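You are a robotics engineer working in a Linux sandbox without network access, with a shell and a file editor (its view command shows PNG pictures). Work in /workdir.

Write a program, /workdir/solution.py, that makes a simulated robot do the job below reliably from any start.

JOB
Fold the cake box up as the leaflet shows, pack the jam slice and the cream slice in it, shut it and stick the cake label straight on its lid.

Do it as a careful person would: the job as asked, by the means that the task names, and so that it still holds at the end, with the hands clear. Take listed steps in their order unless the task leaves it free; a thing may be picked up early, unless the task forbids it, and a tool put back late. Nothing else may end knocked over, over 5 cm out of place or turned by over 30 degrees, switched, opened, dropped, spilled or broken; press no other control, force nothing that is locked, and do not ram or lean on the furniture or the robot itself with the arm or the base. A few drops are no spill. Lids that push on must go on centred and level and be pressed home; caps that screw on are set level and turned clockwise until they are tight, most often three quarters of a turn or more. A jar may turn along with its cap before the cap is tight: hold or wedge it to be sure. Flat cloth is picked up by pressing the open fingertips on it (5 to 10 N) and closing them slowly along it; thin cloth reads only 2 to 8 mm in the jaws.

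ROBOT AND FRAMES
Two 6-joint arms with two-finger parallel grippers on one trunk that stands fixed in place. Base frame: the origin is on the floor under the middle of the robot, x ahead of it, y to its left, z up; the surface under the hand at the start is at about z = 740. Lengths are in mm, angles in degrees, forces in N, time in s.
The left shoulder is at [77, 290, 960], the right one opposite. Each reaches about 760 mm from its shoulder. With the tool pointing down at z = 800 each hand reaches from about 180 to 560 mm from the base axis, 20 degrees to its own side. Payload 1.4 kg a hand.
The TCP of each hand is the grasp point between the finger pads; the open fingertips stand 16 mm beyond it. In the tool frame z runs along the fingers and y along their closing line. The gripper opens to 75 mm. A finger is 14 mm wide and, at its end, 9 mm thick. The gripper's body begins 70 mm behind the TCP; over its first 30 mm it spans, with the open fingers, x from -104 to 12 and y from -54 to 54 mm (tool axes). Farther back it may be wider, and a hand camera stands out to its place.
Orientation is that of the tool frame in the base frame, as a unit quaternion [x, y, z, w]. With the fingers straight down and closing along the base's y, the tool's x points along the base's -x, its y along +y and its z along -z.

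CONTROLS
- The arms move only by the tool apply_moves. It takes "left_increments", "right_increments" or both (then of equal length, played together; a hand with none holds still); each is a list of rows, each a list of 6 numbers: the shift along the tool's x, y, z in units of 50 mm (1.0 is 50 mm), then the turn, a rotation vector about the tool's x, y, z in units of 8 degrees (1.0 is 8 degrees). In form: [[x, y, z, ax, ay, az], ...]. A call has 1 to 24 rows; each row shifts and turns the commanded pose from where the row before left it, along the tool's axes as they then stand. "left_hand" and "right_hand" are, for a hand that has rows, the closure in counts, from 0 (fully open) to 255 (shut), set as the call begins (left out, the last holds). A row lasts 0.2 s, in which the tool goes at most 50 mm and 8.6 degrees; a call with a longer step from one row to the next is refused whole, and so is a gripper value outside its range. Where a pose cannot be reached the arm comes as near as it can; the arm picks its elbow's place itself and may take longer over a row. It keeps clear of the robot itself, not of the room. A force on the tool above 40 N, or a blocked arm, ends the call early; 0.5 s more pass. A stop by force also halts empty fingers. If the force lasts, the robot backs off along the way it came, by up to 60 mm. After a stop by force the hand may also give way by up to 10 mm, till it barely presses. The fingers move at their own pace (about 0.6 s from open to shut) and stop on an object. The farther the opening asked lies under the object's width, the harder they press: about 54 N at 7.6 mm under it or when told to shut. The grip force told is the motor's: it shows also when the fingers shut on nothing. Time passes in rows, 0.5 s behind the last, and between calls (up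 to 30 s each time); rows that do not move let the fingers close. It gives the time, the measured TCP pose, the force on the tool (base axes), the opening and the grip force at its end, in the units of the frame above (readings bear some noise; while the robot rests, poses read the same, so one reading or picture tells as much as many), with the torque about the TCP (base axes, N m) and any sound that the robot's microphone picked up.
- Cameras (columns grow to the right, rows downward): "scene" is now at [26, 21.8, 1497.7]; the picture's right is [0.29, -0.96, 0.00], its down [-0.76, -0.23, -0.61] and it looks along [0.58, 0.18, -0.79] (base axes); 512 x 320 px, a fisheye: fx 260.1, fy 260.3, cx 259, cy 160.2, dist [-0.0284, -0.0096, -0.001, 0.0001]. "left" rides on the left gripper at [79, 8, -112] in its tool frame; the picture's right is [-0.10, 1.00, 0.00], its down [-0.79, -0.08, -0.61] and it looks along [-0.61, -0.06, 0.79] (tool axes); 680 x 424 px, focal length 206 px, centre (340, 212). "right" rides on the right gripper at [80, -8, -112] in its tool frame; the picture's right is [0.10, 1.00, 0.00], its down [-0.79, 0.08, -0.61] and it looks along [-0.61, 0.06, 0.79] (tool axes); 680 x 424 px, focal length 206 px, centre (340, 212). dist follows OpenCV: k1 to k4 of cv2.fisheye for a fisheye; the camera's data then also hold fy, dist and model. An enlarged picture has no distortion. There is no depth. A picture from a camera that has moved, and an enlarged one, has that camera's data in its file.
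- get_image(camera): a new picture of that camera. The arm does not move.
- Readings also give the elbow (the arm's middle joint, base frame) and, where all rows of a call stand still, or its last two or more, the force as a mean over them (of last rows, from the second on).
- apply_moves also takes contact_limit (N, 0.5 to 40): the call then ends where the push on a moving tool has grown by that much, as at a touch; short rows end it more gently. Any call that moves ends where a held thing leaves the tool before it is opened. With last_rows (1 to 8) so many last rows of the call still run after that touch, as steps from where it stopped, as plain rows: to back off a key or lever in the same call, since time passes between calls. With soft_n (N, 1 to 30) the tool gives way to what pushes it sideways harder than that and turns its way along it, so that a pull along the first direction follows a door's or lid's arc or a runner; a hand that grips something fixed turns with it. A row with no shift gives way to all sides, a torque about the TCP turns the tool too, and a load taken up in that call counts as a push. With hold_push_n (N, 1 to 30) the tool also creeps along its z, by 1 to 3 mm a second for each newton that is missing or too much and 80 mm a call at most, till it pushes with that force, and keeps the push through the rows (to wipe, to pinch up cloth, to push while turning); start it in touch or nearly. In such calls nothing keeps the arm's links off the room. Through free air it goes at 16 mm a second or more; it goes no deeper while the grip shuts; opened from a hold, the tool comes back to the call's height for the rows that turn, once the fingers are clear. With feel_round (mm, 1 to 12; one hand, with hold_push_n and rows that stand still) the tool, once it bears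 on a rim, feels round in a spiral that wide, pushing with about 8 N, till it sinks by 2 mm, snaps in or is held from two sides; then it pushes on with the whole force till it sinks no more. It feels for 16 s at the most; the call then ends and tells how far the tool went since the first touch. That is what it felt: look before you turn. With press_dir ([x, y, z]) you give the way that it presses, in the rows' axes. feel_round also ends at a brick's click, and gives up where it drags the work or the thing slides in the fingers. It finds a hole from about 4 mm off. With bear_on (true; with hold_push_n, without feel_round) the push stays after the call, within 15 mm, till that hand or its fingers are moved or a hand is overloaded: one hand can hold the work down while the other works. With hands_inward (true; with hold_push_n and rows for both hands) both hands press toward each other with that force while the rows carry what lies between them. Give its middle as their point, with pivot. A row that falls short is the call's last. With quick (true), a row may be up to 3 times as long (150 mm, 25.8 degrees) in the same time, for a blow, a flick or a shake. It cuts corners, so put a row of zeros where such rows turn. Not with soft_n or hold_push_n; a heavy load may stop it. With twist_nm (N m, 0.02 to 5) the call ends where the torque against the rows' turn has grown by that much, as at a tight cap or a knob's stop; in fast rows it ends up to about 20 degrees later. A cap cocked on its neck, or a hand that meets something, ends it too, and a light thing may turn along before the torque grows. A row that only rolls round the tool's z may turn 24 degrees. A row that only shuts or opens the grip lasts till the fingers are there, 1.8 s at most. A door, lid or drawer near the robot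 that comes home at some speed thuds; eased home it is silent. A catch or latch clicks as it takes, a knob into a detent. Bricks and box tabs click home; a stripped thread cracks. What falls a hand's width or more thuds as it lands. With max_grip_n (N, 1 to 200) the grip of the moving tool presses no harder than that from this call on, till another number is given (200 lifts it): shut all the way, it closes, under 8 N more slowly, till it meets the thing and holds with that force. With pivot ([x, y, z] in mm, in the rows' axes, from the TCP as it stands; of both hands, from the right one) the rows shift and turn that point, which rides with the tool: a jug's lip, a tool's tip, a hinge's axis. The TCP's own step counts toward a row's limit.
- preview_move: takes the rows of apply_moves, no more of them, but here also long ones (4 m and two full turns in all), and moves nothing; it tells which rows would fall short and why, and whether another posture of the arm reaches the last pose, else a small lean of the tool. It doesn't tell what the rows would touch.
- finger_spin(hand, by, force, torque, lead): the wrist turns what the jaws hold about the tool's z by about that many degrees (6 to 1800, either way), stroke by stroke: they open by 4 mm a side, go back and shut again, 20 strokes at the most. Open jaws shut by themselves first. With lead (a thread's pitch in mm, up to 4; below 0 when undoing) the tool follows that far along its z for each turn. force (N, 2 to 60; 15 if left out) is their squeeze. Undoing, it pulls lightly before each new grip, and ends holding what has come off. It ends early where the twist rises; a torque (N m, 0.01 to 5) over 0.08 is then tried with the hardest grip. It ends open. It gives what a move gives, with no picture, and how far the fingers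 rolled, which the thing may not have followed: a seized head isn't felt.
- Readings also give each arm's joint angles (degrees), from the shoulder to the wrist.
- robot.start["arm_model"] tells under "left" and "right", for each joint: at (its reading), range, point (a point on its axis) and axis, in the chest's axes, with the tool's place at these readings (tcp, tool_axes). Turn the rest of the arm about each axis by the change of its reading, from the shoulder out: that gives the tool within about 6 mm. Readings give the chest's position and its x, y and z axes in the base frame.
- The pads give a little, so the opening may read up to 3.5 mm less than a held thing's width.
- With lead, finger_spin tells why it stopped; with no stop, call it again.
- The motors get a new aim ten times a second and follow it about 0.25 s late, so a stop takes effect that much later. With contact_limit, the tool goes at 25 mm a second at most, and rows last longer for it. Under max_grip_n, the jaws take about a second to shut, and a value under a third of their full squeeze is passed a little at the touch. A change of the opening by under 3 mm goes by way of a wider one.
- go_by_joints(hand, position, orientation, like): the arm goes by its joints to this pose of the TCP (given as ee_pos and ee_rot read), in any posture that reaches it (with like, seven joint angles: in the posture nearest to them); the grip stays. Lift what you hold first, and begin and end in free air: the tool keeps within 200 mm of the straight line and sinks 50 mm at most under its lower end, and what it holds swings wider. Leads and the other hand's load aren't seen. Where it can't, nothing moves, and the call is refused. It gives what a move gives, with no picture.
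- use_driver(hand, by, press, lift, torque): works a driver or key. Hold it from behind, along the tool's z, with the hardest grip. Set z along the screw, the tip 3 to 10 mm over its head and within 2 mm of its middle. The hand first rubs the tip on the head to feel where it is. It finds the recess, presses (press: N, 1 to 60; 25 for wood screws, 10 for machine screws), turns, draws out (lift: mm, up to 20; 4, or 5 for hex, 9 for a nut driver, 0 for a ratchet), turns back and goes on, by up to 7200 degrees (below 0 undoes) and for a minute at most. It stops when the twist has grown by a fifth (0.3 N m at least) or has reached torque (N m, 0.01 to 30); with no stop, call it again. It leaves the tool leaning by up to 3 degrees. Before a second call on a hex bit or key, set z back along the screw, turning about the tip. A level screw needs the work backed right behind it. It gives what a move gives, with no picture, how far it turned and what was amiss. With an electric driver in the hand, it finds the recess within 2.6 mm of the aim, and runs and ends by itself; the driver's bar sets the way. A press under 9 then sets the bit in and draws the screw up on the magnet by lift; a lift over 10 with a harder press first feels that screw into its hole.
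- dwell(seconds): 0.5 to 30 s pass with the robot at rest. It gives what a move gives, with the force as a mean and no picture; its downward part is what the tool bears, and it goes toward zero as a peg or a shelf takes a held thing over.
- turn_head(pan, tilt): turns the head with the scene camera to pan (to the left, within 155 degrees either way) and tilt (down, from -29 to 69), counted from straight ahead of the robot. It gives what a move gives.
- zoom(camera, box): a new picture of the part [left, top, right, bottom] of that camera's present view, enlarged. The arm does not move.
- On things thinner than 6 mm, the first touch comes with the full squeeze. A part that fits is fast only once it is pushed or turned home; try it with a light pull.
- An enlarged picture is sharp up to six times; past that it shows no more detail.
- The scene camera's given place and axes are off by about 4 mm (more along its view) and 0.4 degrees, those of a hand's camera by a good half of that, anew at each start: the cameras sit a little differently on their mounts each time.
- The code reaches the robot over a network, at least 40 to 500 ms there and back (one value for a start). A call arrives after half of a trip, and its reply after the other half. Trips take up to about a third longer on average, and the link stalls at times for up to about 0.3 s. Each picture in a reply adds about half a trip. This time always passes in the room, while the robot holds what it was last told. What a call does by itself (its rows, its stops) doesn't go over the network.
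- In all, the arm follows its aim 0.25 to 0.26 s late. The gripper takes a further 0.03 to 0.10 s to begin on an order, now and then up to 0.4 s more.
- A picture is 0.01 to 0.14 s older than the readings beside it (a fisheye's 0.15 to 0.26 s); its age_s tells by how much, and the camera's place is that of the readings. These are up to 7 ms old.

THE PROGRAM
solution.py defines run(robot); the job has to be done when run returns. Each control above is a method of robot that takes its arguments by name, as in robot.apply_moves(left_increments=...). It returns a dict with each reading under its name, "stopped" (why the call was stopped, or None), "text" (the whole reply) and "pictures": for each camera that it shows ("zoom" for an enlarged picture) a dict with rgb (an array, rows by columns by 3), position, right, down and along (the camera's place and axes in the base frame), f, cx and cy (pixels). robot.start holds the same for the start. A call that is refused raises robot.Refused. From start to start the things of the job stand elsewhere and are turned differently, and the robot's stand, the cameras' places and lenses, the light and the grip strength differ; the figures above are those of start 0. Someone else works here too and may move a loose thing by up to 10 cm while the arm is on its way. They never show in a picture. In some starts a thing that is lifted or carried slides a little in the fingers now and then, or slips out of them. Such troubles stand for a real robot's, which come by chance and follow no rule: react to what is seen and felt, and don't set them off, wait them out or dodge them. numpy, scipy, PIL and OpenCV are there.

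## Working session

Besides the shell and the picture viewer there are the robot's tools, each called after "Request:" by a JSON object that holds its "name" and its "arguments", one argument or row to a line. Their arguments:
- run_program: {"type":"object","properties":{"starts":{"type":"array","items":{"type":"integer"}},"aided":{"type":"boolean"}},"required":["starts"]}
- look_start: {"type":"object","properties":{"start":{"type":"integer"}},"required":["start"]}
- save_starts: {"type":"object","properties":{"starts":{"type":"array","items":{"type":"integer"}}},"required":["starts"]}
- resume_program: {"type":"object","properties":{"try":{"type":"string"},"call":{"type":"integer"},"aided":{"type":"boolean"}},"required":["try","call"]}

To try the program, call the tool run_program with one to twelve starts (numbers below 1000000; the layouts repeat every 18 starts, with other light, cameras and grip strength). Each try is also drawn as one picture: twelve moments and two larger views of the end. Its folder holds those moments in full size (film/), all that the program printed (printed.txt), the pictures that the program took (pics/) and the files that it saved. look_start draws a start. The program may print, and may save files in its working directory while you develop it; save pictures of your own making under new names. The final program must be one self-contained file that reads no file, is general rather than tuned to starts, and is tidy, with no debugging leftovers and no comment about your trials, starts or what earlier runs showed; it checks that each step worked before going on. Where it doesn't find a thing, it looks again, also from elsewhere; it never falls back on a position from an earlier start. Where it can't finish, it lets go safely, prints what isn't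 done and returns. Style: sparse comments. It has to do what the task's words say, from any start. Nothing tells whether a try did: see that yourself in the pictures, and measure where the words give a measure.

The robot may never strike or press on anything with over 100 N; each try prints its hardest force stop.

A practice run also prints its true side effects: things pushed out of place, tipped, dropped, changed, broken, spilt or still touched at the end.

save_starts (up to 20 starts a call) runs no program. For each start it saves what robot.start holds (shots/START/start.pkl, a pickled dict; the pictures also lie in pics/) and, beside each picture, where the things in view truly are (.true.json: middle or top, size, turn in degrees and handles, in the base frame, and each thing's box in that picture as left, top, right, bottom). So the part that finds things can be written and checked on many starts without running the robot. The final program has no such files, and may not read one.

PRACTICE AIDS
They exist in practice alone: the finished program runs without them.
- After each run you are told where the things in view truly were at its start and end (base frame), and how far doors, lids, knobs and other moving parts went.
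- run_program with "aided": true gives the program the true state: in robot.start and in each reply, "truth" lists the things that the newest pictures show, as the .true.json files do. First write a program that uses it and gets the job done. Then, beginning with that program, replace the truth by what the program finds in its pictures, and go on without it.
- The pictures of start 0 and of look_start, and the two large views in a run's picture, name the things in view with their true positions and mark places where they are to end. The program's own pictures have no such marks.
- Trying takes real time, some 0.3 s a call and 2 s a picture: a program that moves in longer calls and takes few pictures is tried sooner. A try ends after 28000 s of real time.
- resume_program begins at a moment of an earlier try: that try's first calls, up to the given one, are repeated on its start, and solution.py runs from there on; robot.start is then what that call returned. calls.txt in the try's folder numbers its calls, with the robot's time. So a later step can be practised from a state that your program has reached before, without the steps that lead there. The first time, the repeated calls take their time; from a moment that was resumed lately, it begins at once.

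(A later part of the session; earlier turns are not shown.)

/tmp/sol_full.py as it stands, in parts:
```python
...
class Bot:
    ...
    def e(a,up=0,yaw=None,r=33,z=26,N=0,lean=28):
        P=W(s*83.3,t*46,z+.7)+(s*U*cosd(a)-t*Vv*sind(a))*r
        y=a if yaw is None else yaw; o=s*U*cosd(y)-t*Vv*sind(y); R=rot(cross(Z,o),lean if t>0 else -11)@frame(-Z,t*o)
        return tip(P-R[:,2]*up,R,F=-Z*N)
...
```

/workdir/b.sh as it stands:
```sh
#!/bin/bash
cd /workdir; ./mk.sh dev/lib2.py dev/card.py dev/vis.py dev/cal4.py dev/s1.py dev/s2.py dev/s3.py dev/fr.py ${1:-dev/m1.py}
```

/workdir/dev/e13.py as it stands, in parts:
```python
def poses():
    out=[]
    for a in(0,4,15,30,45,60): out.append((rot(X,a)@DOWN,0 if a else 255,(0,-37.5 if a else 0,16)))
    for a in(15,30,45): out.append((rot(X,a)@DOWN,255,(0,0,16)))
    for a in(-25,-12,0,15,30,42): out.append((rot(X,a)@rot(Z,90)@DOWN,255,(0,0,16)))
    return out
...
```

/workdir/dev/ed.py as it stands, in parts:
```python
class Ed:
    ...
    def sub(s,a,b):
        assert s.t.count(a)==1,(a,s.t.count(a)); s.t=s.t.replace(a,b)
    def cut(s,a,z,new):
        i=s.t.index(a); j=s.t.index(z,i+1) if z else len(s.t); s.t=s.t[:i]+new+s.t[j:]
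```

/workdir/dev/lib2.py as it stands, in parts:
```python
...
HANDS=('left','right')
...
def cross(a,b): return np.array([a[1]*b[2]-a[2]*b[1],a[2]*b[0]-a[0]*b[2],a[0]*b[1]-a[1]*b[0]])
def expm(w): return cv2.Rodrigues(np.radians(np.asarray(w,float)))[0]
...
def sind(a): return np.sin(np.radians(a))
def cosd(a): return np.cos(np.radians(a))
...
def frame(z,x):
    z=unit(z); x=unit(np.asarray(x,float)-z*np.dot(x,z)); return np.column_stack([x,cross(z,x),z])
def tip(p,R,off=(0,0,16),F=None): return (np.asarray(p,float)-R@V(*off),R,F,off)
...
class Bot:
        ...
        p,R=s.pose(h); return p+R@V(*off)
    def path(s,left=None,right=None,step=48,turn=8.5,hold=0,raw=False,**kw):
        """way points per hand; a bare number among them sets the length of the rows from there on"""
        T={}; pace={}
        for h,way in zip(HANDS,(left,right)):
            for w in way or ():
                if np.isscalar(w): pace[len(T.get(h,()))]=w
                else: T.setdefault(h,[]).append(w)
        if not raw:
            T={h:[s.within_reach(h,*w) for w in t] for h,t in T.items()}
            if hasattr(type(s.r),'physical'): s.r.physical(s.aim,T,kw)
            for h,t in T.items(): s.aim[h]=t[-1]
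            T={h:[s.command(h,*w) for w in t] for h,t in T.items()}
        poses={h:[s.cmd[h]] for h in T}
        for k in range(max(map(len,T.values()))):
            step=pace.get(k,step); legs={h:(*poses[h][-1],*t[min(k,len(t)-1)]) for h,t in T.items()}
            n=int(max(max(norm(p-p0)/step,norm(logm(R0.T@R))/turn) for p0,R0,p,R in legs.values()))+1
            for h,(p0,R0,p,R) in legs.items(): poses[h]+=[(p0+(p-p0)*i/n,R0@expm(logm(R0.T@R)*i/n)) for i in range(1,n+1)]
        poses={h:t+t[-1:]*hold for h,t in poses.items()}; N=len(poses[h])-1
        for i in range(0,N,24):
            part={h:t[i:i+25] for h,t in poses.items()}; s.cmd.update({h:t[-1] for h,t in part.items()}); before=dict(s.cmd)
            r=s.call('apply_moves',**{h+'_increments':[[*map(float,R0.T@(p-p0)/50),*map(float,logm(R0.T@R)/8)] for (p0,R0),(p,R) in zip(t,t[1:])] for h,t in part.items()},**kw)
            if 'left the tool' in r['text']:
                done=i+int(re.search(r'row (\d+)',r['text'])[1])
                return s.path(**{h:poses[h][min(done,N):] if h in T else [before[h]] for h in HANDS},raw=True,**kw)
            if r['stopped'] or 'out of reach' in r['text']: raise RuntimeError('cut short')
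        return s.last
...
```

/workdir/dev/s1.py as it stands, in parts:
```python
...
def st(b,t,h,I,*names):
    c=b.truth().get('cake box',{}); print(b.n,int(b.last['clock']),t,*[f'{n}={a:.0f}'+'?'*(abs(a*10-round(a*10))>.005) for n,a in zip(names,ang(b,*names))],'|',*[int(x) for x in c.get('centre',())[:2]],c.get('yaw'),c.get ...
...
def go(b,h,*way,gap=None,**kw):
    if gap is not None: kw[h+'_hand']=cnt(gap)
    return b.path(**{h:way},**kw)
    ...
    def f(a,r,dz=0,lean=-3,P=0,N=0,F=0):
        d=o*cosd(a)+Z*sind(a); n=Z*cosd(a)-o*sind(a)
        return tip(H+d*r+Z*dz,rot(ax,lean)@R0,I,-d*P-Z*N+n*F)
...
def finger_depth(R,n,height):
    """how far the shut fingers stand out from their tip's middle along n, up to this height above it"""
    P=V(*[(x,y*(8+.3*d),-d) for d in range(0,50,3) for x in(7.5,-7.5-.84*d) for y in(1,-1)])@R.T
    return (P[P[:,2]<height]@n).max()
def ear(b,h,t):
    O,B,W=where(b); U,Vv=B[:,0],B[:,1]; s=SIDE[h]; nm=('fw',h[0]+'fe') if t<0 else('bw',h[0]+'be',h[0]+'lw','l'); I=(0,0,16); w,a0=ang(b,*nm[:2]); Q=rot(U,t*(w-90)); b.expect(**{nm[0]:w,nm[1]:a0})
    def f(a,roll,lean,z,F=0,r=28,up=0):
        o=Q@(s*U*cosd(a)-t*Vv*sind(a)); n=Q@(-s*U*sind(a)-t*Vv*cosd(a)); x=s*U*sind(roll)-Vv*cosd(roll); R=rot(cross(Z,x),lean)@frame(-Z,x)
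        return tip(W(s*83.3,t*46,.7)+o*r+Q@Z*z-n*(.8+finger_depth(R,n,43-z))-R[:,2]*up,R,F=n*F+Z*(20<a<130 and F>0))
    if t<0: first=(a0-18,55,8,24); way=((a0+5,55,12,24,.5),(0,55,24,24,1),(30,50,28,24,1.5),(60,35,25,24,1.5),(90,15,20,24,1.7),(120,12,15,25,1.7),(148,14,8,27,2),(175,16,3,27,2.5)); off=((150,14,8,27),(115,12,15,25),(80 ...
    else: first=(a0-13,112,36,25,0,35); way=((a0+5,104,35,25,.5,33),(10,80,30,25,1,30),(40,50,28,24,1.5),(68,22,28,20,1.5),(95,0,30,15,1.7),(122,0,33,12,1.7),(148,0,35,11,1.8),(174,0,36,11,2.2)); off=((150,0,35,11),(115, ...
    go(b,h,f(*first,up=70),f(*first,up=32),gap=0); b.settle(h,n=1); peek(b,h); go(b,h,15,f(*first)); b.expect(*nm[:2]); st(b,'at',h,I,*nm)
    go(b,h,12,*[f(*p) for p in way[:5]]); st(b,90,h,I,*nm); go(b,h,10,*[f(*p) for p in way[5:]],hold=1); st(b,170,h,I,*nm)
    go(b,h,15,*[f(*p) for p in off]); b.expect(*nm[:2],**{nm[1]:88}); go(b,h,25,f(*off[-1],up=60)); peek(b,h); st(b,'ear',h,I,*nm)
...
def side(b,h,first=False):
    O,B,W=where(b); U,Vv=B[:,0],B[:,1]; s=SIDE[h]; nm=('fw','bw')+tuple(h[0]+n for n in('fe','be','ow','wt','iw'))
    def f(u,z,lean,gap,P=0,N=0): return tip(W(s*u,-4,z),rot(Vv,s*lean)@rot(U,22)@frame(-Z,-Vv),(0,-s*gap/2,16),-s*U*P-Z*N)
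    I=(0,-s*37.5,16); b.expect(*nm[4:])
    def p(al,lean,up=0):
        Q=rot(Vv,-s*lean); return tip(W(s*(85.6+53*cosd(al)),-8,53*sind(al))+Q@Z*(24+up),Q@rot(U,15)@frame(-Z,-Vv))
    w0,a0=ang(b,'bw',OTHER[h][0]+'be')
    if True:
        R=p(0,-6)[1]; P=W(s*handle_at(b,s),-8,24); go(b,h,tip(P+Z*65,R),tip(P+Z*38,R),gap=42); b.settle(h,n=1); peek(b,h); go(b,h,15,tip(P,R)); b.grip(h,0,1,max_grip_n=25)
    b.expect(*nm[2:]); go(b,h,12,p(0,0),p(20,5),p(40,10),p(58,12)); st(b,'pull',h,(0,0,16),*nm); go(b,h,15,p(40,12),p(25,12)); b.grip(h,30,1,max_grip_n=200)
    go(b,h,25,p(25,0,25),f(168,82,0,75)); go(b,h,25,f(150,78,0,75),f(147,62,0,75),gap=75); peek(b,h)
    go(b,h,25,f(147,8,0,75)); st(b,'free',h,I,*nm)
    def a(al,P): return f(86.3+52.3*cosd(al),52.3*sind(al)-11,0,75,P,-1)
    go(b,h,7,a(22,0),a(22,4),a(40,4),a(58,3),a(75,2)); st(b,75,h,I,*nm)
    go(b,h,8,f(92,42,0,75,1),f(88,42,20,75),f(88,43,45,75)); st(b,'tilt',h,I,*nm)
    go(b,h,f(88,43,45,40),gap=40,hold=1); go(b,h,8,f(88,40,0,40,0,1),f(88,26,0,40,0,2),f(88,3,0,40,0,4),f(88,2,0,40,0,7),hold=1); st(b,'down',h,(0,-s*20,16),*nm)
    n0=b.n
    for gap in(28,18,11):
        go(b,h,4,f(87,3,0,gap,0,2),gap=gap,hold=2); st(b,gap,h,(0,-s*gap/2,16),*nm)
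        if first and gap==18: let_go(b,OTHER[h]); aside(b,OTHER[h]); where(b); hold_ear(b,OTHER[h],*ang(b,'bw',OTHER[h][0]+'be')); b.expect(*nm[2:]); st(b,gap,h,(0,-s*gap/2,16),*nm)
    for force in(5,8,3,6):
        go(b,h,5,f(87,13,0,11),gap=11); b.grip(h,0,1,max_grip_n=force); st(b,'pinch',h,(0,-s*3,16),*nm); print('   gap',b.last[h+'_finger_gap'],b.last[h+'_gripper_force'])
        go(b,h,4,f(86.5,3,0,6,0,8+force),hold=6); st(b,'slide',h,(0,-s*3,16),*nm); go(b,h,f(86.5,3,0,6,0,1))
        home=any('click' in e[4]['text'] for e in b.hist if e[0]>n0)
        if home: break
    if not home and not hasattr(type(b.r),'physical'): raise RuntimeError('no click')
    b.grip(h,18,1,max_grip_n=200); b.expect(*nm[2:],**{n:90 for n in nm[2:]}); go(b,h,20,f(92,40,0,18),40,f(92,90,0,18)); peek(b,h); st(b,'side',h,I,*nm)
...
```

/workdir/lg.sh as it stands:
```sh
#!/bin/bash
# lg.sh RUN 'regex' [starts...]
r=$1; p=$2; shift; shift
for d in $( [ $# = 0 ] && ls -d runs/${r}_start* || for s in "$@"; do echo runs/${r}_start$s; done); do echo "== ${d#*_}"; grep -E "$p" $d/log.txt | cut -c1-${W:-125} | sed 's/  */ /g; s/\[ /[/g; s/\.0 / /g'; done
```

```bash
cd /workdir; cat > /tmp/e.py <<'EOF'
import sys; sys.path.insert(0,'dev')
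from ed import Ed
with Ed('s1.py') as e:
    e.cut("    def f(a,roll,lean,z,F=0,r=28,up=0):","    go(b,h,f(*first,up=70)",'''    def f(a,roll,near,out,z,r,F=0,up=0):
        o=Q@(s*U*cosd(a)-t*Vv*sind(a)); n=Q@(-s*U*sind(a)-t*Vv*cosd(a)); R=expm(cross(Z,s*U*out-Vv*near))@frame(-Z,s*U*sind(roll)-Vv*cosd(roll))
        return tip(W(s*83.3,t*46,.7)+o*r+Q@Z*z-n*(.8+finger_depth(R,n,43-z))-R[:,2]*up,R,F=n*F+Z*(20<a<130 and F>0))
    if t<0:
        first=(a0-18,55,5,7,24,28); way=((a0+5,55,7,10,24,28,.5),(0,55,14,20,24,28,1),(30,50,18,21,24,28,1.5),(60,35,20,14,24,28,1.5),(90,15,19,5,24,28,1.7),(120,12,15,3,25,28,1.7),(148,14,8,2,27,28,2),(175,16,3,1,27,28,2.5))
        off=((150,14,8,2,27,28),(115,12,15,3,25,28),(80,15,19,5,24,28),(62,20,19,7,26,28))
    else:
        z=20 if w>82 else 13; first=(a0-13,112,-10,33,25,35); way=((a0+5,104,-8,30,25,33,.5),(10,80,0,22,26,30,1),(40,45,15,16,26,30,1.7),(68,10,27,14,25,32,2.2),(95,-15,33,14,24,33,2.5),(122,-22,36,10,z+2,33,2.7),(148,-15,38,4,z,33,2.7),(174,0,38,0,z,32,2.7))
        off=((150,-15,38,4,z,33),(115,-22,36,10,z+2,33),(80,-5,30,14,24,33),(62,10,27,14,26,32))
''')
    e.sub("""    for force in(5,8,3,6):
        go(b,h,5""","""    clicked=lambda:any('click' in e[4]['text'] for e in b.hist if e[0]>n0)
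    for force in(5,8,3,6):
        if clicked(): break
        go(b,h,5""")
    e.sub("""        go(b,h,4,f(86.5,3,0,6,0,8+force),hold=6); st(b,'slide',h,(0,-s*3,16),*nm); go(b,h,f(86.5,3,0,6,0,1))
        home=any('click' in e[4]['text'] for e in b.hist if e[0]>n0)
        if home: break
    if not home and""","""        for N in(4+force,8+force):
            if not clicked(): go(b,h,4,f(86.5,3,0,6,0,N),hold=3); st(b,'slide',h,(0,-s*3,16),*nm)
        go(b,h,f(86.5,3,0,6,0,1))
    if not clicked() and""")
with Ed('lib2.py') as e:
    e.sub("hold=0,raw=False,**kw):","hold=0,raw=False,tries=2,**kw):")
    e.sub("""            if 'left the tool' in r['text']:
                done=i+int(re.search(r'row (\\d+)',r['text'])[1])
                return s.path(**{h:poses[h][min(done,N):] if h in T else [before[h]] for h in HANDS},raw=True,**kw)
""","""            if r['stopped'] and tries:
                row=re.search(r'row (\\d+)',r['text']); done=i+(int(row[1]) if row else 0)
                return s.path(**{h:[12,*poses[h][min(done,N):]] if h in T else [before[h]] for h in HANDS},raw=True,tries=tries-1,**kw)
""")
EOF
python3 /tmp/e.py; cat dev/ed.py; ./b.sh; python3 dev/fake2.py 0 tray; W=220 ./lg.sh 082 'stop|Stop|early' 4
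```

```text
class Ed:
    def __init__(s,f): s.f='/workdir/dev/'+f; s.t=open(s.f).read()
    def __enter__(s): return s
    def __exit__(s,*e):
        if not e[0]: open(s.f,'w').write(s.t)
    def sub(s,a,b):
        assert s.t.count(a)==1,(a,s.t.count(a)); s.t=s.t.replace(a,b)
    def cut(s,a,z,new):
        i=s.t.index(a); j=s.t.index(z,i+1) if z else len(s.t); s.t=s.t[:i]+new+s.t[j:]
side 1 | l>llw 0,up76,0,L512;
label 0 | P right feeder 0,0,fing,L664;
dry run done
== start4
 [263] ['stopped in row 16 (right hand): the force on the tool passed its limit at 40 N (the readings are from after the stop); the commanded pose is now the measured one']
 if r['stopped'] or 'out of reach' in r['text']: raise RuntimeError('cut short')
```

Request:
{"name": "run_program", "arguments": {
  "starts": [0,2,4,9,14,16],
  "aided": true
}}

```text
start 0: the program ran to its end; ended at 692 s after 467 calls; force stops 0; side effects: none; picture: runs/083_start0/film.png
truly, at the start (base frame, mm): cake box middle [426.0, -38.0, 741.0], turned -120.0 degrees; jam slice middle [343.0, 174.0, 753.0], turned -146.0 degrees; cake box inside top [430.0, -40.0, 742.0], turned -120.0 degrees; cream slice middle [386.0, 272.0, 753.0], turned -6.0 degrees; cake label middle [473.0, -425.0, 815.0], turned -106.0 degrees; cake box right wall top middle [357.0, -160.0, 741.0], turned to -0.0 degrees (shut 90.0, open 0.0); cake box right inner wall middle [343.0, -184.0, 741.0], turned to -0.0 degrees (shut 90.0, open 0.0); cake box right outer wall middle [371.0, -135.0, 741.0], turned to -0.0 degrees (shut 90.0, open 0.0); cake box right back ear middle [436.0, -162.0, 741.0], turned to 0.0 degrees (shut 90.0, open 0.0); cake box right front ear middle [314.0, -93.0, 741.0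], turned to -0.0 degrees (shut 90.0, open 0.0); cake box left front ear middle [416.0, 86.0, 741.0], turned to -0.0 degrees (shut 90.0, open 0.0); cake box front wall middle [364.0, -2.0, 741.0], turned to 0.0 degrees (shut 90.0, open 0.0); cake box right lid wing middle [504.0, -193.0, 741.0], turned to 0.0 degrees (shut 90.0, open 0.0); cake box back wall middle [489.0, -73.0, 741.0], turned to -0.0 degrees (shut 90.0, open 0.0); cake box left outer wall middle [481.0, 60.0, 741.0], turned to -0.0 degrees (shut 90.0, open 0.0); cake box left wall top middle [495.0, 84.0, 741.0], turned to -0.0 degrees (shut 90.0, open 0.0)
truly, at the end (base frame, mm): cake box middle [379.0, -15.0, 741.0], turned -85.0 degrees; jam slice middle [381.0, -50.0, 755.0], turned -180.0 degrees; cake box inside top [383.0, -15.0, 742.0], turned -85.0 degrees; cream slice middle [378.0, 13.0, 755.0], turned 2.0 degrees; cake label middle [473.0, -425.0, 815.0], turned -106.0 degrees; cake box right lid wing middle [388.0, -89.0, 814.0], turned to 100.1 degrees (shut 90.0, open 0.0); cake box right wall top middle [386.0, -99.0, 793.0], turned to 89.5 degrees (shut 90.0, open 0.0); cake box right front ear middle [357.0, -101.0, 767.0], turned to 89.3 degrees (shut 90.0, open 0.0); cake box right outer wall middle [386.0, -101.0, 767.0], turned to 89.4 degrees (shut 90.0, open 0.0); cake box right inner wall middle [385.0, -96.0, 768.0], turned to 89.7 degrees (shut 90.0, open 0.0); cake box left lid wing middle [376.0, 60.0, 814.0], turned to 98.2 degrees (shut 90.0, open 0.0); cake box left wall top middle [371.0, 68.0, 793.0], turned to 94.6 degrees (shut 90.0, open 0.0); cake box right back ear middle [413.0, -96.0, 766.0], turned to 89.3 degrees (shut 90.0, open 0.0); cake box left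 front ear middle [343.0, 66.0, 767.0], turned to 89.3 degrees (shut 90.0, open 0.0); cake box left outer wall middle [371.0, 71.0, 767.0], turned to 89.5 degrees (shut 90.0, open 0.0); cake box tuck flap middle [346.0, -18.0, 870.0], turned to 17.7 degrees (shut 90.0, open 0.0)
truly, parts that move: cake box right wall top turns from 90 (shut) to 0 (open) degrees: -0 at the start, -0 to 146.1 on the way, 89.5 at the end; cake box right inner wall turns from 90 (shut) to 0 (open) degrees: -0 at the start, -0 to 111.1 on the way, 89.7 at the end; cake box right outer wall turns from 90 (shut) to 0 (open) degrees: -0 at the start, -0.1 to 90.1 on the way, 89.4 at the end; cake box right back ear turns from 90 (shut) to 0 (open) degrees: 0 at the start, -44.1 to 172 on the way, 89.3 at the end; cake box right front ear turns from 90 (shut) to 0 (open) degrees: -0 at the start, -49.1 to 172 on the way, 89.3 at the end; cake box left front ear turns from 90 (shut) to 0 (open) degrees: -0 at the start, -49.1 to 172 on the way, 89.3 at the end; cake box front wall turns from 90 (shut) to 0 (open) degrees: 0 at the start, 0 to 156.3 on the way, 85.4 at the end; cake box right lid wing turns from 90 (shut) to 0 (open) degrees: 0 at the start, 0 to 172 on the way, 100.1 at the end
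467 RuntimeError('l=49.201') main:687 rest:690 tray:696 need:535

start 2: the program ran to its end; ended at 692 s after 468 calls; force stops 0; side effects: none; picture: runs/083_start2/film.png
truly, at the start (base frame, mm): cake box middle [313.0, -47.0, 741.0], turned -83.0 degrees; jam slice middle [420.0, 278.0, 753.0], turned -59.0 degrees; cake box inside top [317.0, -47.0, 742.0], turned -83.0 degrees; cream slice middle [436.0, 150.0, 753.0], turned 60.0 degrees; cake label middle [436.0, -386.0, 815.0], turned -119.0 degrees; cake box left inner wall middle [293.0, 120.0, 741.0], turned to -0.0 degrees (shut 90.0, open 0.0); cake box left wall top middle [297.0, 92.0, 741.0], turned to -0.0 degrees (shut 90.0, open 0.0); cake box left outer wall middle [300.0, 64.0, 741.0], turned to -0.0 degrees (shut 90.0, open 0.0); cake box left back ear middle [371.0, 64.0, 741.0], turned to 0.0 degrees (shut 90.0, open 0.0); cake box left front ear middle [231.0, 47.0, 741.0], turned to -0.0 degrees (shut 90.0, open 0.0); cake box right outer wall middle [327.0, -158.0, 741.0], turned to -0.0 degrees (shut 90.0, open 0.0); cake box left lid wing middle [445.0, 66.0, 741.0], turned to 0.0 degrees (shut 90.0, open 0.0); cake box right front ear middle [256.0, -158.0, 741.0], turned to -0.0 degrees (shut 90.0, open 0.0); cake box right wall top middle [330.0, -186.0, 741.0], turned to -0.0 degrees (shut 90.0, open 0.0); cake box right back ear middle [395.0, -141.0, 741.0], turned to 0.0 degrees (shut 90.0, open 0.0); cake box front wall middle [242.0, -56.0, 741.0], turned to 0.0 degrees (shut 90.0, open 0.0)
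truly, at the end (base frame, mm): cake box middle [307.0, -21.0, 741.0], turned -88.0 degrees; jam slice middle [315.0, -55.0, 755.0], turned 2.0 degrees; cake box inside top [311.0, -20.0, 742.0], turned -88.0 degrees; cream slice middle [311.0, 7.0, 755.0], turned -174.0 degrees; cake label middle [436.0, -386.0, 815.0], turned -119.0 degrees; cake box right lid wing middle [344.0, -100.0, 841.0], turned to 80.9 degrees (shut 90.0, open 0.0); cake box right wall top middle [310.0, -104.0, 793.0], turned to 95.7 degrees (shut 90.0, open 0.0); cake box right outer wall middle [310.0, -107.0, 767.0], turned to 89.5 degrees (shut 90.0, open 0.0); cake box right front ear middle [283.0, -105.0, 766.0], turned to 89.3 degrees (shut 90.0, open 0.0); cake box right inner wall middle [310.0, -101.0, 767.0], turned to 83.5 degrees (shut 90.0, open 0.0); cake box right back ear middle [336.0, -103.0, 765.0], turned to 89.4 degrees (shut 90.0, open 0.0); cake box left lid wing middle [338.0, 57.0, 841.0], turned to 94.6 degrees (shut 90.0, open 0.0); cake box left wall top middle [303.0, 63.0, 793.0], turned to 90.9 degrees (shut 90.0, open 0.0); label feeder middle [478.0, -409.0, 777.0], turned -119.0 degrees; cake box left outer wall middle [303.0, 65.0, 767.0], turned to 89.5 degrees (shut 90.0, open 0.0); cake box tuck flap middle [345.0, -19.0, 888.0], turned to 82.8 degrees (shut 90.0, open 0.0)
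truly, parts that move: cake box left inner wall turns from 90 (shut) to 0 (open) degrees: -0 at the start, -0.3 to 103 on the way, 88.4 at the end; cake box left wall top turns from 90 (shut) to 0 (open) degrees: -0 at the start, -0 to 147 on the way, 90.9 at the end; cake box left outer wall turns from 90 (shut) to 0 (open) degrees: -0 at the start, -1 to 90.4 on the way, 89.5 at the end; cake box left back ear turns from 90 (shut) to 0 (open) degrees: 0 at the start, -38.7 to 172 on the way, 89.3 at the end; cake box left front ear turns from 90 (shut) to 0 (open) degrees: -0 at the start, -59.8 to 172 on the way, 89.3 at the end; cake box right outer wall turns from 90 (shut) to 0 (open) degrees: -0 at the start, -0.1 to 90.5 on the way, 89.5 at the end; cake box left lid wing turns from 90 (shut) to 0 (open) degrees: 0 at the start, 0 to 172 on the way, 94.6 at the end; cake box right front ear turns from 90 (shut) to 0 (open) degrees: -0 at the start, -59.8 to 172 on the way, 89.3 at the end
468 RuntimeError('l=-12.699') main:687 rest:690 tray:696 need:535

start 4: the program ran to its end; ended at 674 s after 464 calls; force stops 0; side effects: none; picture: runs/083_start4/film.png
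truly, at the start (base frame, mm): cake box middle [460.0, 22.0, 741.0], turned -63.0 degrees; jam slice middle [529.0, 290.0, 753.0], turned -35.0 degrees; cake box inside top [464.0, 23.0, 742.0], turned -63.0 degrees; cream slice middle [421.0, 293.0, 753.0], turned 67.0 degrees; cake label middle [502.0, -325.0, 815.0], turned -66.0 degrees; cake box left inner wall middle [385.0, 172.0, 741.0], turned to -0.0 degrees (shut 90.0, open 0.0); cake box left wall top middle [397.0, 147.0, 741.0], turned to -0.0 degrees (shut 90.0, open 0.0); cake box left outer wall middle [410.0, 122.0, 741.0], turned to -0.0 degrees (shut 90.0, open 0.0); cake box front wall middle [396.0, -10.0, 741.0], turned to 0.0 degrees (shut 90.0, open 0.0); cake box right front ear middle [443.0, -102.0, 741.0], turned to -0.0 degrees (shut 90.0, open 0.0); cake box left front ear middle [351.0, 82.0, 741.0], turned to -0.0 degrees (shut 90.0, open 0.0); cake box left back ear middle [477.0, 145.0, 741.0], turned to 0.0 degrees (shut 90.0, open 0.0); cake box right outer wall middle [510.0, -78.0, 741.0], turned to -0.0 degrees (shut 90.0, open 0.0); cake box left lid wing middle [545.0, 172.0, 741.0], turned to 0.0 degrees (shut 90.0, open 0.0); cake box right wall top middle [523.0, -104.0, 741.0], turned to -0.0 degrees (shut 90.0, open 0.0); cake box right inner wall middle [535.0, -129.0, 741.0], turned to -0.0 degrees (shut 90.0, open 0.0)
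truly, at the end (base frame, mm): cake box middle [407.0, 46.0, 741.0], turned -86.0 degrees; jam slice middle [419.0, 14.0, 755.0], turned 4.0 degrees; cake box inside top [411.0, 46.0, 742.0], turned -86.0 degrees; cream slice middle [415.0, 75.0, 755.0], turned -177.0 degrees; cake label middle [502.0, -325.0, 815.0], turned -66.0 degrees; cake box left lid wing middle [406.0, 120.0, 810.0], turned to 99.8 degrees (shut 90.0, open 0.0); cake box left wall top middle [402.0, 129.0, 793.0], turned to 94.3 degrees (shut 90.0, open 0.0); cake box left front ear middle [373.0, 127.0, 767.0], turned to 89.3 degrees (shut 90.0, open 0.0); cake box left outer wall middle [402.0, 131.0, 767.0], turned to 89.4 degrees (shut 90.0, open 0.0); cake box left inner wall middle [402.0, 126.0, 767.0], turned to 84.9 degrees (shut 90.0, open 0.0); cake box left back ear middle [430.0, 131.0, 767.0], turned to 89.3 degrees (shut 90.0, open 0.0); cake box tuck flap middle [375.0, 43.0, 870.0], turned to -4.5 degrees (shut 90.0, open 0.0); label feeder middle [545.0, -306.0, 777.0], turned -66.0 degrees; cake box lid middle [424.0, 47.0, 823.0], turned to 51.9 degrees (shut 90.0, open 0.0); cake box front wall middle [358.0, 42.0, 766.0], turned to 83.3 degrees (shut 90.0, open 0.0); cake box right wall top middle [412.0, -38.0, 793.0], turned to 90.1 degrees (shut 90.0, open 0.0)
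truly, parts that move: cake box left inner wall turns from 90 (shut) to 0 (open) degrees: -0 at the start, -2.4 to 107.2 on the way, 84.9 at the end; cake box left wall top turns from 90 (shut) to 0 (open) degrees: -0 at the start, -0 to 150.6 on the way, 94.3 at the end; cake box left outer wall turns from 90 (shut) to 0 (open) degrees: -0 at the start, -0.3 to 90.5 on the way, 89.4 at the end; cake box front wall turns from 90 (shut) to 0 (open) degrees: 0 at the start, 0 to 153.9 on the way, 83.3 at the end; cake box right front ear turns from 90 (shut) to 0 (open) degrees: -0 at the start, -40.7 to 172 on the way, 89.3 at the end; cake box left front ear turns from 90 (shut) to 0 (open) degrees: -0 at the start, -40.7 to 172 on the way, 89.3 at the end; cake box left back ear turns from 90 (shut) to 0 (open) degrees: 0 at the start, -31 to 172 on the way, 89.3 at the end; cake box right outer wall turns from 90 (shut) to 0 (open) degrees: -0 at the start, -0.3 to 90.2 on the way, 89.4 at the end
464 RuntimeError('l=51.9') main:687 rest:690 tray:696 need:535

start 9: the program ran to its end; ended at 692 s after 510 calls; force stops 1, the hardest at 40 N; side effects: none; picture: runs/083_start9/film.png
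truly, at the start (base frame, mm): cake box middle [426.0, -101.0, 741.0], turned -87.0 degrees; jam slice middle [325.0, 173.0, 753.0], turned 31.0 degrees; cake box inside top [430.0, -101.0, 742.0], turned -87.0 degrees; cream slice middle [491.0, 178.0, 753.0], turned 36.0 degrees; cake label middle [411.0, -347.0, 815.0], turned -123.0 degrees; cake box right front ear middle [361.0, -208.0, 741.0], turned to -0.0 degrees (shut 90.0, open 0.0); cake box front wall middle [354.0, -105.0, 741.0], turned to 0.0 degrees (shut 90.0, open 0.0); cake box right outer wall middle [432.0, -213.0, 741.0], turned to 0.0 degrees (shut 90.0, open 0.0); cake box right wall top middle [433.0, -241.0, 741.0], turned to -0.0 degrees (shut 90.0, open 0.0); cake box left inner wall middle [417.0, 67.0, 741.0], turned to -0.0 degrees (shut 90.0, open 0.0); cake box right inner wall middle [435.0, -269.0, 741.0], turned to -0.0 degrees (shut 90.0, open 0.0); cake box left front ear middle [350.0, -2.0, 741.0], turned to -0.0 degrees (shut 90.0, open 0.0); cake box left wall top middle [419.0, 39.0, 741.0], turned to -0.0 degrees (shut 90.0, open 0.0); cake box right back ear middle [502.0, -200.0, 741.0], turned to 0.0 degrees (shut 90.0, open 0.0); cake box left outer wall middle [420.0, 11.0, 741.0], turned to 0.0 degrees (shut 90.0, open 0.0); cake box back wall middle [498.0, -97.0, 741.0], turned to -0.0 degrees (shut 90.0, open 0.0)
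truly, at the end (base frame, mm): cake box middle [370.0, -11.0, 741.0], turned -91.0 degrees; jam slice middle [372.0, -41.0, 755.0], turned -3.0 degrees; cream slice middle [367.0, 19.0, 755.0], turned 3.0 degrees; cake label middle [368.0, -34.0, 792.0], turned -91.0 degrees; label feeder middle [451.0, -374.0, 777.0], turned -123.0 degrees; cake box right wall top middle [368.0, -95.0, 793.0], turned to 95.8 degrees (shut 90.0, open 0.0); cake box right front ear middle [341.0, -94.0, 766.0], turned to 89.3 degrees (shut 90.0, open 0.0); cake box right outer wall middle [368.0, -97.0, 767.0], turned to 89.5 degrees (shut 90.0, open 0.0); cake box right inner wall middle [368.0, -92.0, 767.0], turned to 83.4 degrees (shut 90.0, open 0.0); cake box left wall top middle [373.0, 73.0, 793.0], turned to 94.5 degrees (shut 90.0, open 0.0); cake box right lid wing middle [373.0, -87.0, 772.0], turned to 96.1 degrees (shut 90.0, open 0.0); cake box right back ear middle [396.0, -95.0, 767.0], turned to 89.3 degrees (shut 90.0, open 0.0); cake box left front ear middle [345.0, 73.0, 766.0], turned to 89.3 degrees (shut 90.0, open 0.0); cake box left outer wall middle [373.0, 75.0, 767.0], turned to 89.4 degrees (shut 90.0, open 0.0); cake box left inner wall middle [372.0, 70.0, 767.0], turned to 84.7 degrees (shut 90.0, open 0.0); cake box left lid wing middle [377.0, 65.0, 772.0], turned to 94.1 degrees (shut 90.0, open 0.0)
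truly, parts that move: cake box right front ear turns from 90 (shut) to 0 (open) degrees: -0 at the start, -52.3 to 172 on the way, 89.3 at the end; cake box front wall turns from 90 (shut) to 0 (open) degrees: 0 at the start, 0 to 157 on the way, 86.9 at the end; cake box right outer wall turns from 90 (shut) to 0 (open) degrees: 0 at the start, -0.2 to 90.5 on the way, 89.5 at the end; cake box right wall top turns from 90 (shut) to 0 (open) degrees: -0 at the start, -0 to 146.9 on the way, 95.8 at the end; cake box left inner wall turns from 90 (shut) to 0 (open) degrees: -0 at the start, -0 to 104.6 on the way, 84.7 at the end; cake box right inner wall turns from 90 (shut) to 0 (open) degrees: -0 at the start, -0.6 to 101.9 on the way, 83.4 at the end; cake box left front ear turns from 90 (shut) to 0 (open) degrees: -0 at the start, -52.3 to 172 on the way, 89.3 at the end; cake box left wall top turns from 90 (shut) to 0 (open) degrees: -0 at the start, -0 to 144.6 on the way, 94.5 at the end
510 done

start 14: the program ran to its end; ended at 741 s after 473 calls; force stops 0; side effects: none; picture: runs/083_start14/film.png
truly, at the start (base frame, mm): cake box middle [442.0, 21.0, 741.0], turned -96.0 degrees; jam slice middle [642.0, 169.0, 753.0], turned 116.0 degrees; cake box inside top [446.0, 21.0, 742.0], turned -96.0 degrees; cream slice middle [507.0, 240.0, 755.0], turned -115.0 degrees; cake label middle [553.0, -289.0, 815.0], turned -89.0 degrees; cake box right front ear middle [362.0, -74.0, 741.0], turned to -0.0 degrees (shut 90.0, open 0.0); cake box left front ear middle [383.0, 131.0, 741.0], turned to -0.0 degrees (shut 90.0, open 0.0); cake box left wall top middle [456.0, 161.0, 741.0], turned to -0.0 degrees (shut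 90.0, open 0.0); cake box left inner wall middle [459.0, 188.0, 741.0], turned to -0.0 degrees (shut 90.0, open 0.0); cake box left outer wall middle [454.0, 133.0, 741.0], turned to -0.0 degrees (shut 90.0, open 0.0); cake box right outer wall middle [430.0, -90.0, 741.0], turned to -0.0 degrees (shut 90.0, open 0.0); cake box right wall top middle [428.0, -118.0, 741.0], turned to -0.0 degrees (shut 90.0, open 0.0); cake box right inner wall middle [425.0, -146.0, 741.0], turned to -0.0 degrees (shut 90.0, open 0.0); cake box front wall middle [371.0, 29.0, 741.0], turned to -0.0 degrees (shut 90.0, open 0.0); cake box left back ear middle [522.0, 116.0, 741.0], turned to 0.0 degrees (shut 90.0, open 0.0); cake box right back ear middle [501.0, -89.0, 741.0], turned to 0.0 degrees (shut 90.0, open 0.0)
truly, at the end (base frame, mm): cake box middle [408.0, 38.0, 741.0], turned -93.0 degrees; jam slice middle [402.0, 4.0, 755.0], turned 173.0 degrees; cake box inside top [412.0, 38.0, 742.0], turned -93.0 degrees; cream slice middle [402.0, 70.0, 755.0], turned -5.0 degrees; cake label middle [553.0, -289.0, 815.0], turned -89.0 degrees; cake box left lid wing middle [416.0, 113.0, 814.0], turned to 94.7 degrees (shut 90.0, open 0.0); cake box left wall top middle [412.0, 121.0, 793.0], turned to 96.5 degrees (shut 90.0, open 0.0); cake box left front ear middle [384.0, 123.0, 767.0], turned to 89.3 degrees (shut 90.0, open 0.0); cake box left outer wall middle [413.0, 124.0, 767.0], turned to 89.5 degrees (shut 90.0, open 0.0); cake box left inner wall middle [412.0, 119.0, 767.0], turned to 82.7 degrees (shut 90.0, open 0.0); cake box tuck flap middle [377.0, 39.0, 871.0], turned to 17.0 degrees (shut 90.0, open 0.0); cake box left back ear middle [440.0, 120.0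, 766.0], turned to 89.3 degrees (shut 90.0, open 0.0); cake box right wall top middle [403.0, -46.0, 793.0], turned to 95.4 degrees (shut 90.0, open 0.0); cake box right lid wing middle [408.0, -36.0, 814.0], turned to 100.4 degrees (shut 90.0, open 0.0); cake box lid middle [427.0, 37.0, 826.0], turned to 45.3 degrees (shut 90.0, open 0.0); cake box right front ear middle [375.0, -44.0, 767.0], turned to 89.3 degrees (shut 90.0, open 0.0)
truly, parts that move: cake box right front ear turns from 90 (shut) to 0 (open) degrees: -0 at the start, -46.4 to 172 on the way, 89.3 at the end; cake box left front ear turns from 90 (shut) to 0 (open) degrees: -0 at the start, -46.4 to 172 on the way, 89.3 at the end; cake box left wall top turns from 90 (shut) to 0 (open) degrees: -0 at the start, -0 to 143.4 on the way, 96.5 at the end; cake box left inner wall turns from 90 (shut) to 0 (open) degrees: -0 at the start, -0 to 104.2 on the way, 82.7 at the end; cake box left outer wall turns from 90 (shut) to 0 (open) degrees: -0 at the start, -0.4 to 90.4 on the way, 89.5 at the end; cake box right outer wall turns from 90 (shut) to 0 (open) degrees: -0 at the start, -0.1 to 89.8 on the way, 89.5 at the end; cake box right wall top turns from 90 (shut) to 0 (open) degrees: -0 at the start, -0 to 145.2 on the way, 95.4 at the end; cake box right inner wall turns from 90 (shut) to 0 (open) degrees: -0 at the start, -0 to 104.5 on the way, 83.8 at the end
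473 RuntimeError('l=45.3') main:687 rest:690 tray:696 need:535

start 16: the program ran to its end; ended at 869 s after 462 calls; force stops 0; side effects: none; picture: runs/083_start16/film.png
truly, at the start (base frame, mm): cake box middle [403.0, 99.0, 741.0], turned -80.0 degrees; jam slice middle [377.0, 354.0, 753.0], turned 61.0 degrees; cake box inside top [407.0, 100.0, 742.0], turned -80.0 degrees; cream slice middle [541.0, 383.0, 753.0], turned 16.0 degrees; cake label middle [378.0, -337.0, 815.0], turned -83.0 degrees; cake box right front ear middle [353.0, -15.0, 741.0], turned to -0.0 degrees (shut 90.0, open 0.0); cake box front wall middle [333.0, 86.0, 741.0], turned to 0.0 degrees (shut 90.0, open 0.0); cake box right wall top middle [428.0, -39.0, 741.0], turned to -0.0 degrees (shut 90.0, open 0.0); cake box right outer wall middle [423.0, -11.0, 741.0], turned to -0.0 degrees (shut 90.0, open 0.0); cake box right inner wall middle [433.0, -66.0, 741.0], turned to -0.0 degrees (shut 90.0, open 0.0); cake box left inner wall middle [373.0, 264.0, 741.0], turned to -0.0 degrees (shut 90.0, open 0.0); cake box left front ear middle [316.0, 188.0, 741.0], turned to -0.0 degrees (shut 90.0, open 0.0); cake box left wall top middle [378.0, 237.0, 741.0], turned to -0.0 degrees (shut 90.0, open 0.0); cake box left outer wall middle [383.0, 209.0, 741.0], turned to -0.0 degrees (shut 90.0, open 0.0); cake box left back ear middle [454.0, 213.0, 741.0], turned to 0.0 degrees (shut 90.0, open 0.0); cake box right back ear middle [491.0, 10.0, 741.0], turned to 0.0 degrees (shut 90.0, open 0.0)
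truly, at the end (base frame, mm): cake box middle [428.0, 0.0, 741.0], turned -85.0 degrees; jam slice middle [440.0, -34.0, 755.0], turned 3.0 degrees; cake box inside top [432.0, 1.0, 742.0], turned -85.0 degrees; cream slice middle [436.0, 23.0, 755.0], turned 5.0 degrees; cake label middle [378.0, -337.0, 815.0], turned -83.0 degrees; label feeder middle [426.0, -331.0, 777.0], turned -83.0 degrees; cake box left lid wing middle [423.0, 75.0, 813.0], turned to 98.1 degrees (shut 90.0, open 0.0); cake box left wall top middle [421.0, 84.0, 793.0], turned to 94.1 degrees (shut 90.0, open 0.0); cake box left front ear middle [392.0, 81.0, 767.0], turned to 89.3 degrees (shut 90.0, open 0.0); cake box right lid wing middle [436.0, -73.0, 813.0], turned to 100.4 degrees (shut 90.0, open 0.0); cake box right front ear middle [407.0, -86.0, 767.0], turned to 89.3 degrees (shut 90.0, open 0.0); cake box right wall top middle [435.0, -83.0, 793.0], turned to 89.2 degrees (shut 90.0, open 0.0); cake box left outer wall middle [420.0, 86.0, 767.0], turned to 89.5 degrees (shut 90.0, open 0.0); cake box left inner wall middle [421.0, 81.0, 767.0], turned to 85.5 degrees (shut 90.0, open 0.0); cake box right outer wall middle [436.0, -85.0, 767.0], turned to 89.4 degrees (shut 90.0, open 0.0); cake box right inner wall middle [435.0, -80.0, 768.0], turned to 90.0 degrees (shut 90.0, open 0.0)
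truly, parts that move: cake box right front ear turns from 90 (shut) to 0 (open) degrees: -0 at the start, -40.4 to 172 on the way, 89.3 at the end; cake box front wall turns from 90 (shut) to 0 (open) degrees: 0 at the start, 0 to 153.9 on the way, 84.8 at the end; cake box right wall top turns from 90 (shut) to 0 (open) degrees: -0 at the start, -0 to 147.2 on the way, 89.2 at the end; cake box right outer wall turns from 90 (shut) to 0 (open) degrees: -0 at the start, -0.1 to 92.1 on the way, 89.4 at the end; cake box right inner wall turns from 90 (shut) to 0 (open) degrees: -0 at the start, -0 to 95.2 on the way, 90 at the end; cake box left inner wall turns from 90 (shut) to 0 (open) degrees: -0 at the start, -0 to 107.7 on the way, 85.5 at the end; cake box left front ear turns from 90 (shut) to 0 (open) degrees: -0 at the start, -40.4 to 172 on the way, 89.3 at the end; cake box left wall top turns from 90 (shut) to 0 (open) degrees: -0 at the start, -0 to 144.6 on the way, 94.1 at the end
462 RuntimeError('l=49.201') main:687 rest:690 tray:696 need:535
```

```bash
cd /workdir; cp solution.py dev/sol_083.py; for s in 9 0 2; do echo == $s; awk '/packed/{c++} c>=2' runs/083_start$s/log.txt | cut -c1-170 | grep -v '^ *File\|^    ' | head -44; done
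```

```text
== 9
  packed (array([-31.1,  -0.4,  15. ]), 89.98356945324541, 0)
421 594 held fw=88 bw=85 | 379 -9 -88.0  [-41 -46  28] [-2 -5 -3]
431 603 ('push', array([6., 8.])) fw=88 bw=85 l=-57 tf=49 llw=94 rlw=96 | 379 -9 -88.0  [ 50 177 137] [-2  3  2]
434 607 ('push', array([13., 12.])) fw=88 bw=85 l=-43 tf=54 llw=94 rlw=96 | 379 -9 -88.0  [ 50 149 155] [-3  6  2]
437 610 ('push', array([11., 15.])) fw=88 bw=85 l=-30 tf=64 llw=94 rlw=96 | 378 -9 -88.0  [ 52 117 159] [ 1 -3  1]
440 613 ('push', array([18., 12.])) fw=88 bw=85 l=-16 tf=79 llw=94 rlw=96 | 378 -9 -88.0  [ 53  92 155] [ 0  2 -1]
442 615 ('push', array([14., 10.])) fw=88 bw=85 l=-9 tf=99 llw=94 rlw=96 | 378 -9 -88.0  [ 51  77 145] [ 1  0 -1]
444 616 ('push', array([11.,  7.])) fw=88 bw=85 l=3 tf=108 llw=94 rlw=96 | 378 -9 -88.0  [ 53  61 139] [ 1 -1 -3]
451 624 ('push', array([9., 5.])) fw=87 bw=85 l=16 tf=114 llw=94 rlw=96 | 378 -9 -88.0  [ 55  44 131] [-2  4 -2]
454 627 ('push', array([-1., 16.])) fw=87 bw=85 l=7 tf=122 llw=94 rlw=96 | 378 -10 -88.0  [ 55  31 116] [ 3 -6  0]
457 629 ('push', array([-12.,  14.])) fw=87 bw=85 l=20 tf=114 llw=94 rlw=96 | 378 -10 -88.0  [ 55  17 113] [ 3 -6 -1]
459 632 wedge fw=87 bw=85 l=27 tf=117 llw=94 rlw=96 | 377 -9 -88.0  [ 54  11 112] [ 2 -5  0]
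461 634 (122, 135, 5) fw=87 bw=85 l=54 tf=110 llw=94 rlw=96 | 377 -9 -88.0  [56 -8 93] [ 3 -5 -2]
462 636 (144, 155, np.float64(4.0)) fw=87 bw=86 l=75 tf=95 llw=94 rlw=96 | 377 -9 -88.0  [ 56 -25  71] [ 4 -3  0]
464 638 (159, 20) fw=87 bw=86 l=82 tf=93 llw=94 rlw=96 | 375 -10 -89.0  [ 57 -32  61] [ 1  0 -1]
465 639 (160, 8) fw=87 bw=86 l=84 tf=92 llw=94 rlw=96 | 372 -11 -91.0  [ 57 -42  61] [-1  3  1]
466 640 (162, 0) fw=87 bw=86 l=84 tf=92 llw=94 rlw=96 | 371 -11 -91.0  [ 57 -46  64] [0 2 0]
467 641 (172, np.float64(4.0)) fw=87 bw=86 l=94 tf=84 llw=94 rlw=96 | 371 -11 -91.0  [ 57 -47  57] [-2  6  0]
468 643 (180, np.float64(6.0)) fw=87 bw=86 l=97 tf=82 llw=94 rlw=96 | 370 -11 -91.0  [ 57 -47  54] [ 1  1 -6]
469 645 (181, 14) fw=87 bw=86 l=97 tf=82 llw=94 rlw=96 | 370 -11 -91.0  [ 58 -48  52] [ -1   2 -13]
470 648 shut fw=87 bw=86 l=97 tf=82 llw=94? rlw=96 | 370 -11 -91.0  [ 53 -42 119] [ 1 -1  3]
[472]  [370.0, -11.0, 741.0] -91.0 0 {'lfe': 89, 'liw': 84, 'low': 89, 'lwt': 94, 'rbe': 89, 'rfe': 89, 'riw': 83, 'rlw': 96, 'row': 89, 'rwt': 95}
  cake label 0.83 [-0.1 -0.   0. ] -0.3
  close cake label 0.76 [0.5 0.9 0. ] -0.6
  [485] ['stopped in row 5 (right hand): the held thing left the tool; the commanded pose is now the measured one']
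  label (array([23. , -1.6, 52. ]), -0.016430546754577335, 3)
[510]  [370.0, -11.0, 741.0] -91.0 0 {'lfe': 89, 'liw': 84, 'low': 89, 'lwt': 94, 'rbe': 89, 'rfe': 89, 'riw': 83, 'rlw': 96, 'row': 89, 'rwt': 95}
== 0
  packed (array([-29.8,   4.6,  15. ]), 88.57938323729019, 0)
418 632 held fw=87 bw=84 | 376 -11 -86.0  [-42 -46  30] [-1 -2 -7]
428 643 ('push', array([6., 5.])) fw=87 bw=84 l=-58 tf=46 llw=98? rlw=100 | 376 -11 -86.0  [ 47 182 134] [-3  8  2]
431 646 ('push', array([11., 12.])) fw=87 bw=84 l=-44 tf=59 llw=98 rlw=100 | 376 -11 -86.0  [ 49 152 151] [-2  4  3]
432 648 ('push', array([11., 13.])) fw=87 bw=84 l=-30 tf=66 llw=98 rlw=100 | 376 -11 -86.0  [ 49 119 158] [0 1 1]
435 651 ('push', array([18.,  9.])) fw=87 bw=84 l=-15 tf=82 llw=98 rlw=100 | 376 -11 -86.0  [ 50  92 156] [-2  7  1]
438 654 ('push', array([12.,  9.])) fw=87 bw=84 l=-7 tf=102 llw=98 rlw=100 | 376 -11 -86.0  [ 49  77 145] [ 4 -6 -4]
440 656 ('push', array([9., 5.])) fw=87 bw=84 l=4 tf=112 llw=98 rlw=100 | 376 -11 -86.0  [ 50  61 139] [ 4 -7 -6]
447 665 ('push', array([7., 5.])) fw=86 bw=84 l=22 tf=113 llw=98 rlw=100 | 376 -11 -86.0 4 [ 50  42 129] [ 2 -2 -4]
450 667 ('push', array([-2., 14.])) fw=86 bw=84 l=26 tf=103 llw=98 rlw=100 | 389 -12 -80.0  [ 51  30 118] [  6 -12  -3]
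453 670 ('push', array([-14.,  12.])) fw=86 bw=84 l=38 tf=89 llw=98 rlw=100 | 389 -12 -80.0  [ 53  17 114] [ 1 -4 -1]
454 671 wedge fw=86 bw=84 l=44 tf=79 llw=98 rlw=100 | 387 -12 -81.0  [ 51   9 113] [0 0 0]
456 673 (122, 136, 5) fw=86 bw=84 l=64 tf=67 llw=98 rlw=100 | 387 -12 -81.0  [ 50 -21  92] [ 1 -4 -1]
457 676 (145, 155, np.float64(4.0)) fw=86 bw=86 l=78 tf=66 llw=98 rlw=100 | 383 -15 -83.0  [ 52 -41  70] [ 2 -4  0]
459 677 (159, 20) fw=86 bw=86 l=83 tf=63 llw=98 rlw=100 | 380 -16 -85.0  [ 50 -43  62] [ 0  0 -2]
460 678 (160, 8) fw=86 bw=87 l=83 tf=61 llw=98 rlw=100 | 378 -15 -85.0  [ 48 -52  64] [ 0  2 -1]
461 680 (162, 0) fw=86 bw=87 l=84 tf=59 llw=98 rlw=100 | 379 -15 -85.0  [ 48 -55  66] [ 0  3 -1]
462 681 (172, np.float64(4.0)) fw=86 bw=87 l=88 tf=42 llw=98 rlw=100 | 379 -15 -85.0  [ 47 -55  63] [-2  6 -3]
463 683 (180, np.float64(6.0)) fw=86 bw=87 l=91 tf=17 llw=98 rlw=100 | 379 -15 -85.0  [ 47 -56  60] [ 0  2 -9]
464 685 (181, 14) fw=85 bw=87 l=93 tf=-7 llw=98 rlw=100 | 379 -15 -85.0  [ 48 -56  57] [  0   0 -16]
465 688 shut fw=85 bw=87 l=49 tf=18 llw=98 rlw=100 | 379 -15 -85.0  [ 46 -55 121] [-3  7  4]
[467]  [379.0, -15.0, 741.0] -85.0 0 {'lfe': 89, 'llw': 98, 'low': 89, 'lwt': 94, 'rbe': 89, 'rfe': 89, 'riw': 89, 'rlw': 100, 'row': 89, 'rwt': 89, 'tf': 17}
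Traceback (most recent call last):
RuntimeError: l=49.201

== 2
  packed (array([-30.1,   0.1,  15. ]), -89.83543436117102, 0)
418 630 held fw=88 bw=86 | 384 -18 -87.0  [-41 -46  29] [-1 -1 -4]
428 640 ('push', array([6., 6.])) fw=88 bw=86 l=-59 tf=46 llw=95? rlw=96 | 384 -19 -87.0  [ 50 179 134] [-2  2  1]
431 643 ('push', array([13., 10.])) fw=88 bw=86 l=-46 tf=53 llw=95 rlw=96 | 384 -19 -87.0  [ 50 151 154] [-5  9  3]
433 646 ('push', array([11., 12.])) fw=88 bw=86 l=-34 tf=66 llw=95 rlw=96 | 384 -19 -87.0  [ 52 119 158] [ 1 -3  0]
436 649 ('push', array([16., 10.])) fw=88 bw=86 l=-19 tf=81 llw=95 rlw=96 | 384 -19 -87.0  [ 54  93 156] [-3  6  1]
439 652 ('push', array([12.,  8.])) fw=87 bw=86 l=-11 tf=103 llw=95 rlw=96 | 384 -19 -87.0  [ 52  76 145] [ 3 -5 -4]
442 655 ('push', array([8., 5.])) fw=87 bw=86 l=1 tf=118 llw=95 rlw=96 | 384 -19 -87.0  [ 53  59 138] [ 3 -5 -5]
448 662 ('push', array([7., 4.])) fw=87 bw=86 l=12 tf=120 llw=95 rlw=96 | 384 -19 -87.0  [ 53  44 132] [-8 17  1]
451 665 ('push', array([-7., 16.])) fw=87 bw=86 l=-2 tf=125 llw=95 rlw=96 | 382 -19 -87.0 2 [ 53  31 117] [ 3 -6  0]
454 668 ('push', array([-16.,  15.])) fw=87 bw=86 l=-1 tf=125 llw=95 rlw=96 | 367 -19 -88.0  [ 53  16 114] [ 3 -8 -1]
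455 669 wedge fw=87 bw=86 l=-4 tf=134 llw=95 rlw=96 | 353 -19 -88.0  [ 52   8 112] [-3  5  3]
457 672 (122, 136, 5) fw=87 bw=86 l=0 tf=143 llw=95 rlw=95 | 345 -19 -90.0  [56 27 92] [ 1 -1  0]
458 675 (145, 156, np.float64(4.0)) fw=87 bw=86 l=21 tf=139 llw=95 rlw=84 | 332 -20 -88.0 2 [58  6 69] [ 3 -3  0]
460 677 (159, 20) fw=87 bw=86 l=16 tf=143 llw=95 rlw=77 | 308 -21 -87.0  [59 19 59] [ 0 -1 -1]
461 679 (160, 8) fw=87 bw=86 l=5 tf=93 llw=95 rlw=81 | 308 -22 -87.0  [59  6 60] [0 1 0]
462 680 (162, 0) fw=87 bw=86 l=1 tf=90 llw=95 rlw=81 | 308 -22 -87.0  [57  4 64] [-3  5  0]
463 681 (172, np.float64(4.0)) fw=87 bw=86 l=-6 tf=95 llw=95 rlw=81 | 308 -21 -87.0  [56  9 63] [-1  2 -4]
464 683 (180, np.float64(6.0)) fw=87 bw=86 l=-9 tf=100 llw=95 rlw=81 | 308 -21 -87.0  [55 15 60] [-2  1 -8]
465 685 (181, 14) fw=87 bw=92 l=-23 tf=112 llw=95 rlw=81 | 308 -21 -87.0  [55 25 54] [ -1  -4 -13]
466 688 shut fw=87 bw=92 l=-13 tf=83 llw=95 rlw=81 | 307 -21 -88.0  [ 55  13 121] [ 0 -2  2]
[468]  [307.0, -21.0, 741.0] -88.0 0 {'llw': 94, 'low': 89, 'lwt': 90, 'rbe': 89, 'rfe': 89, 'riw': 83, 'rlw': 80, 'row': 89, 'rwt': 95, 'tf': 82}
Traceback (most recent call last):
RuntimeError: l=-12.699
```

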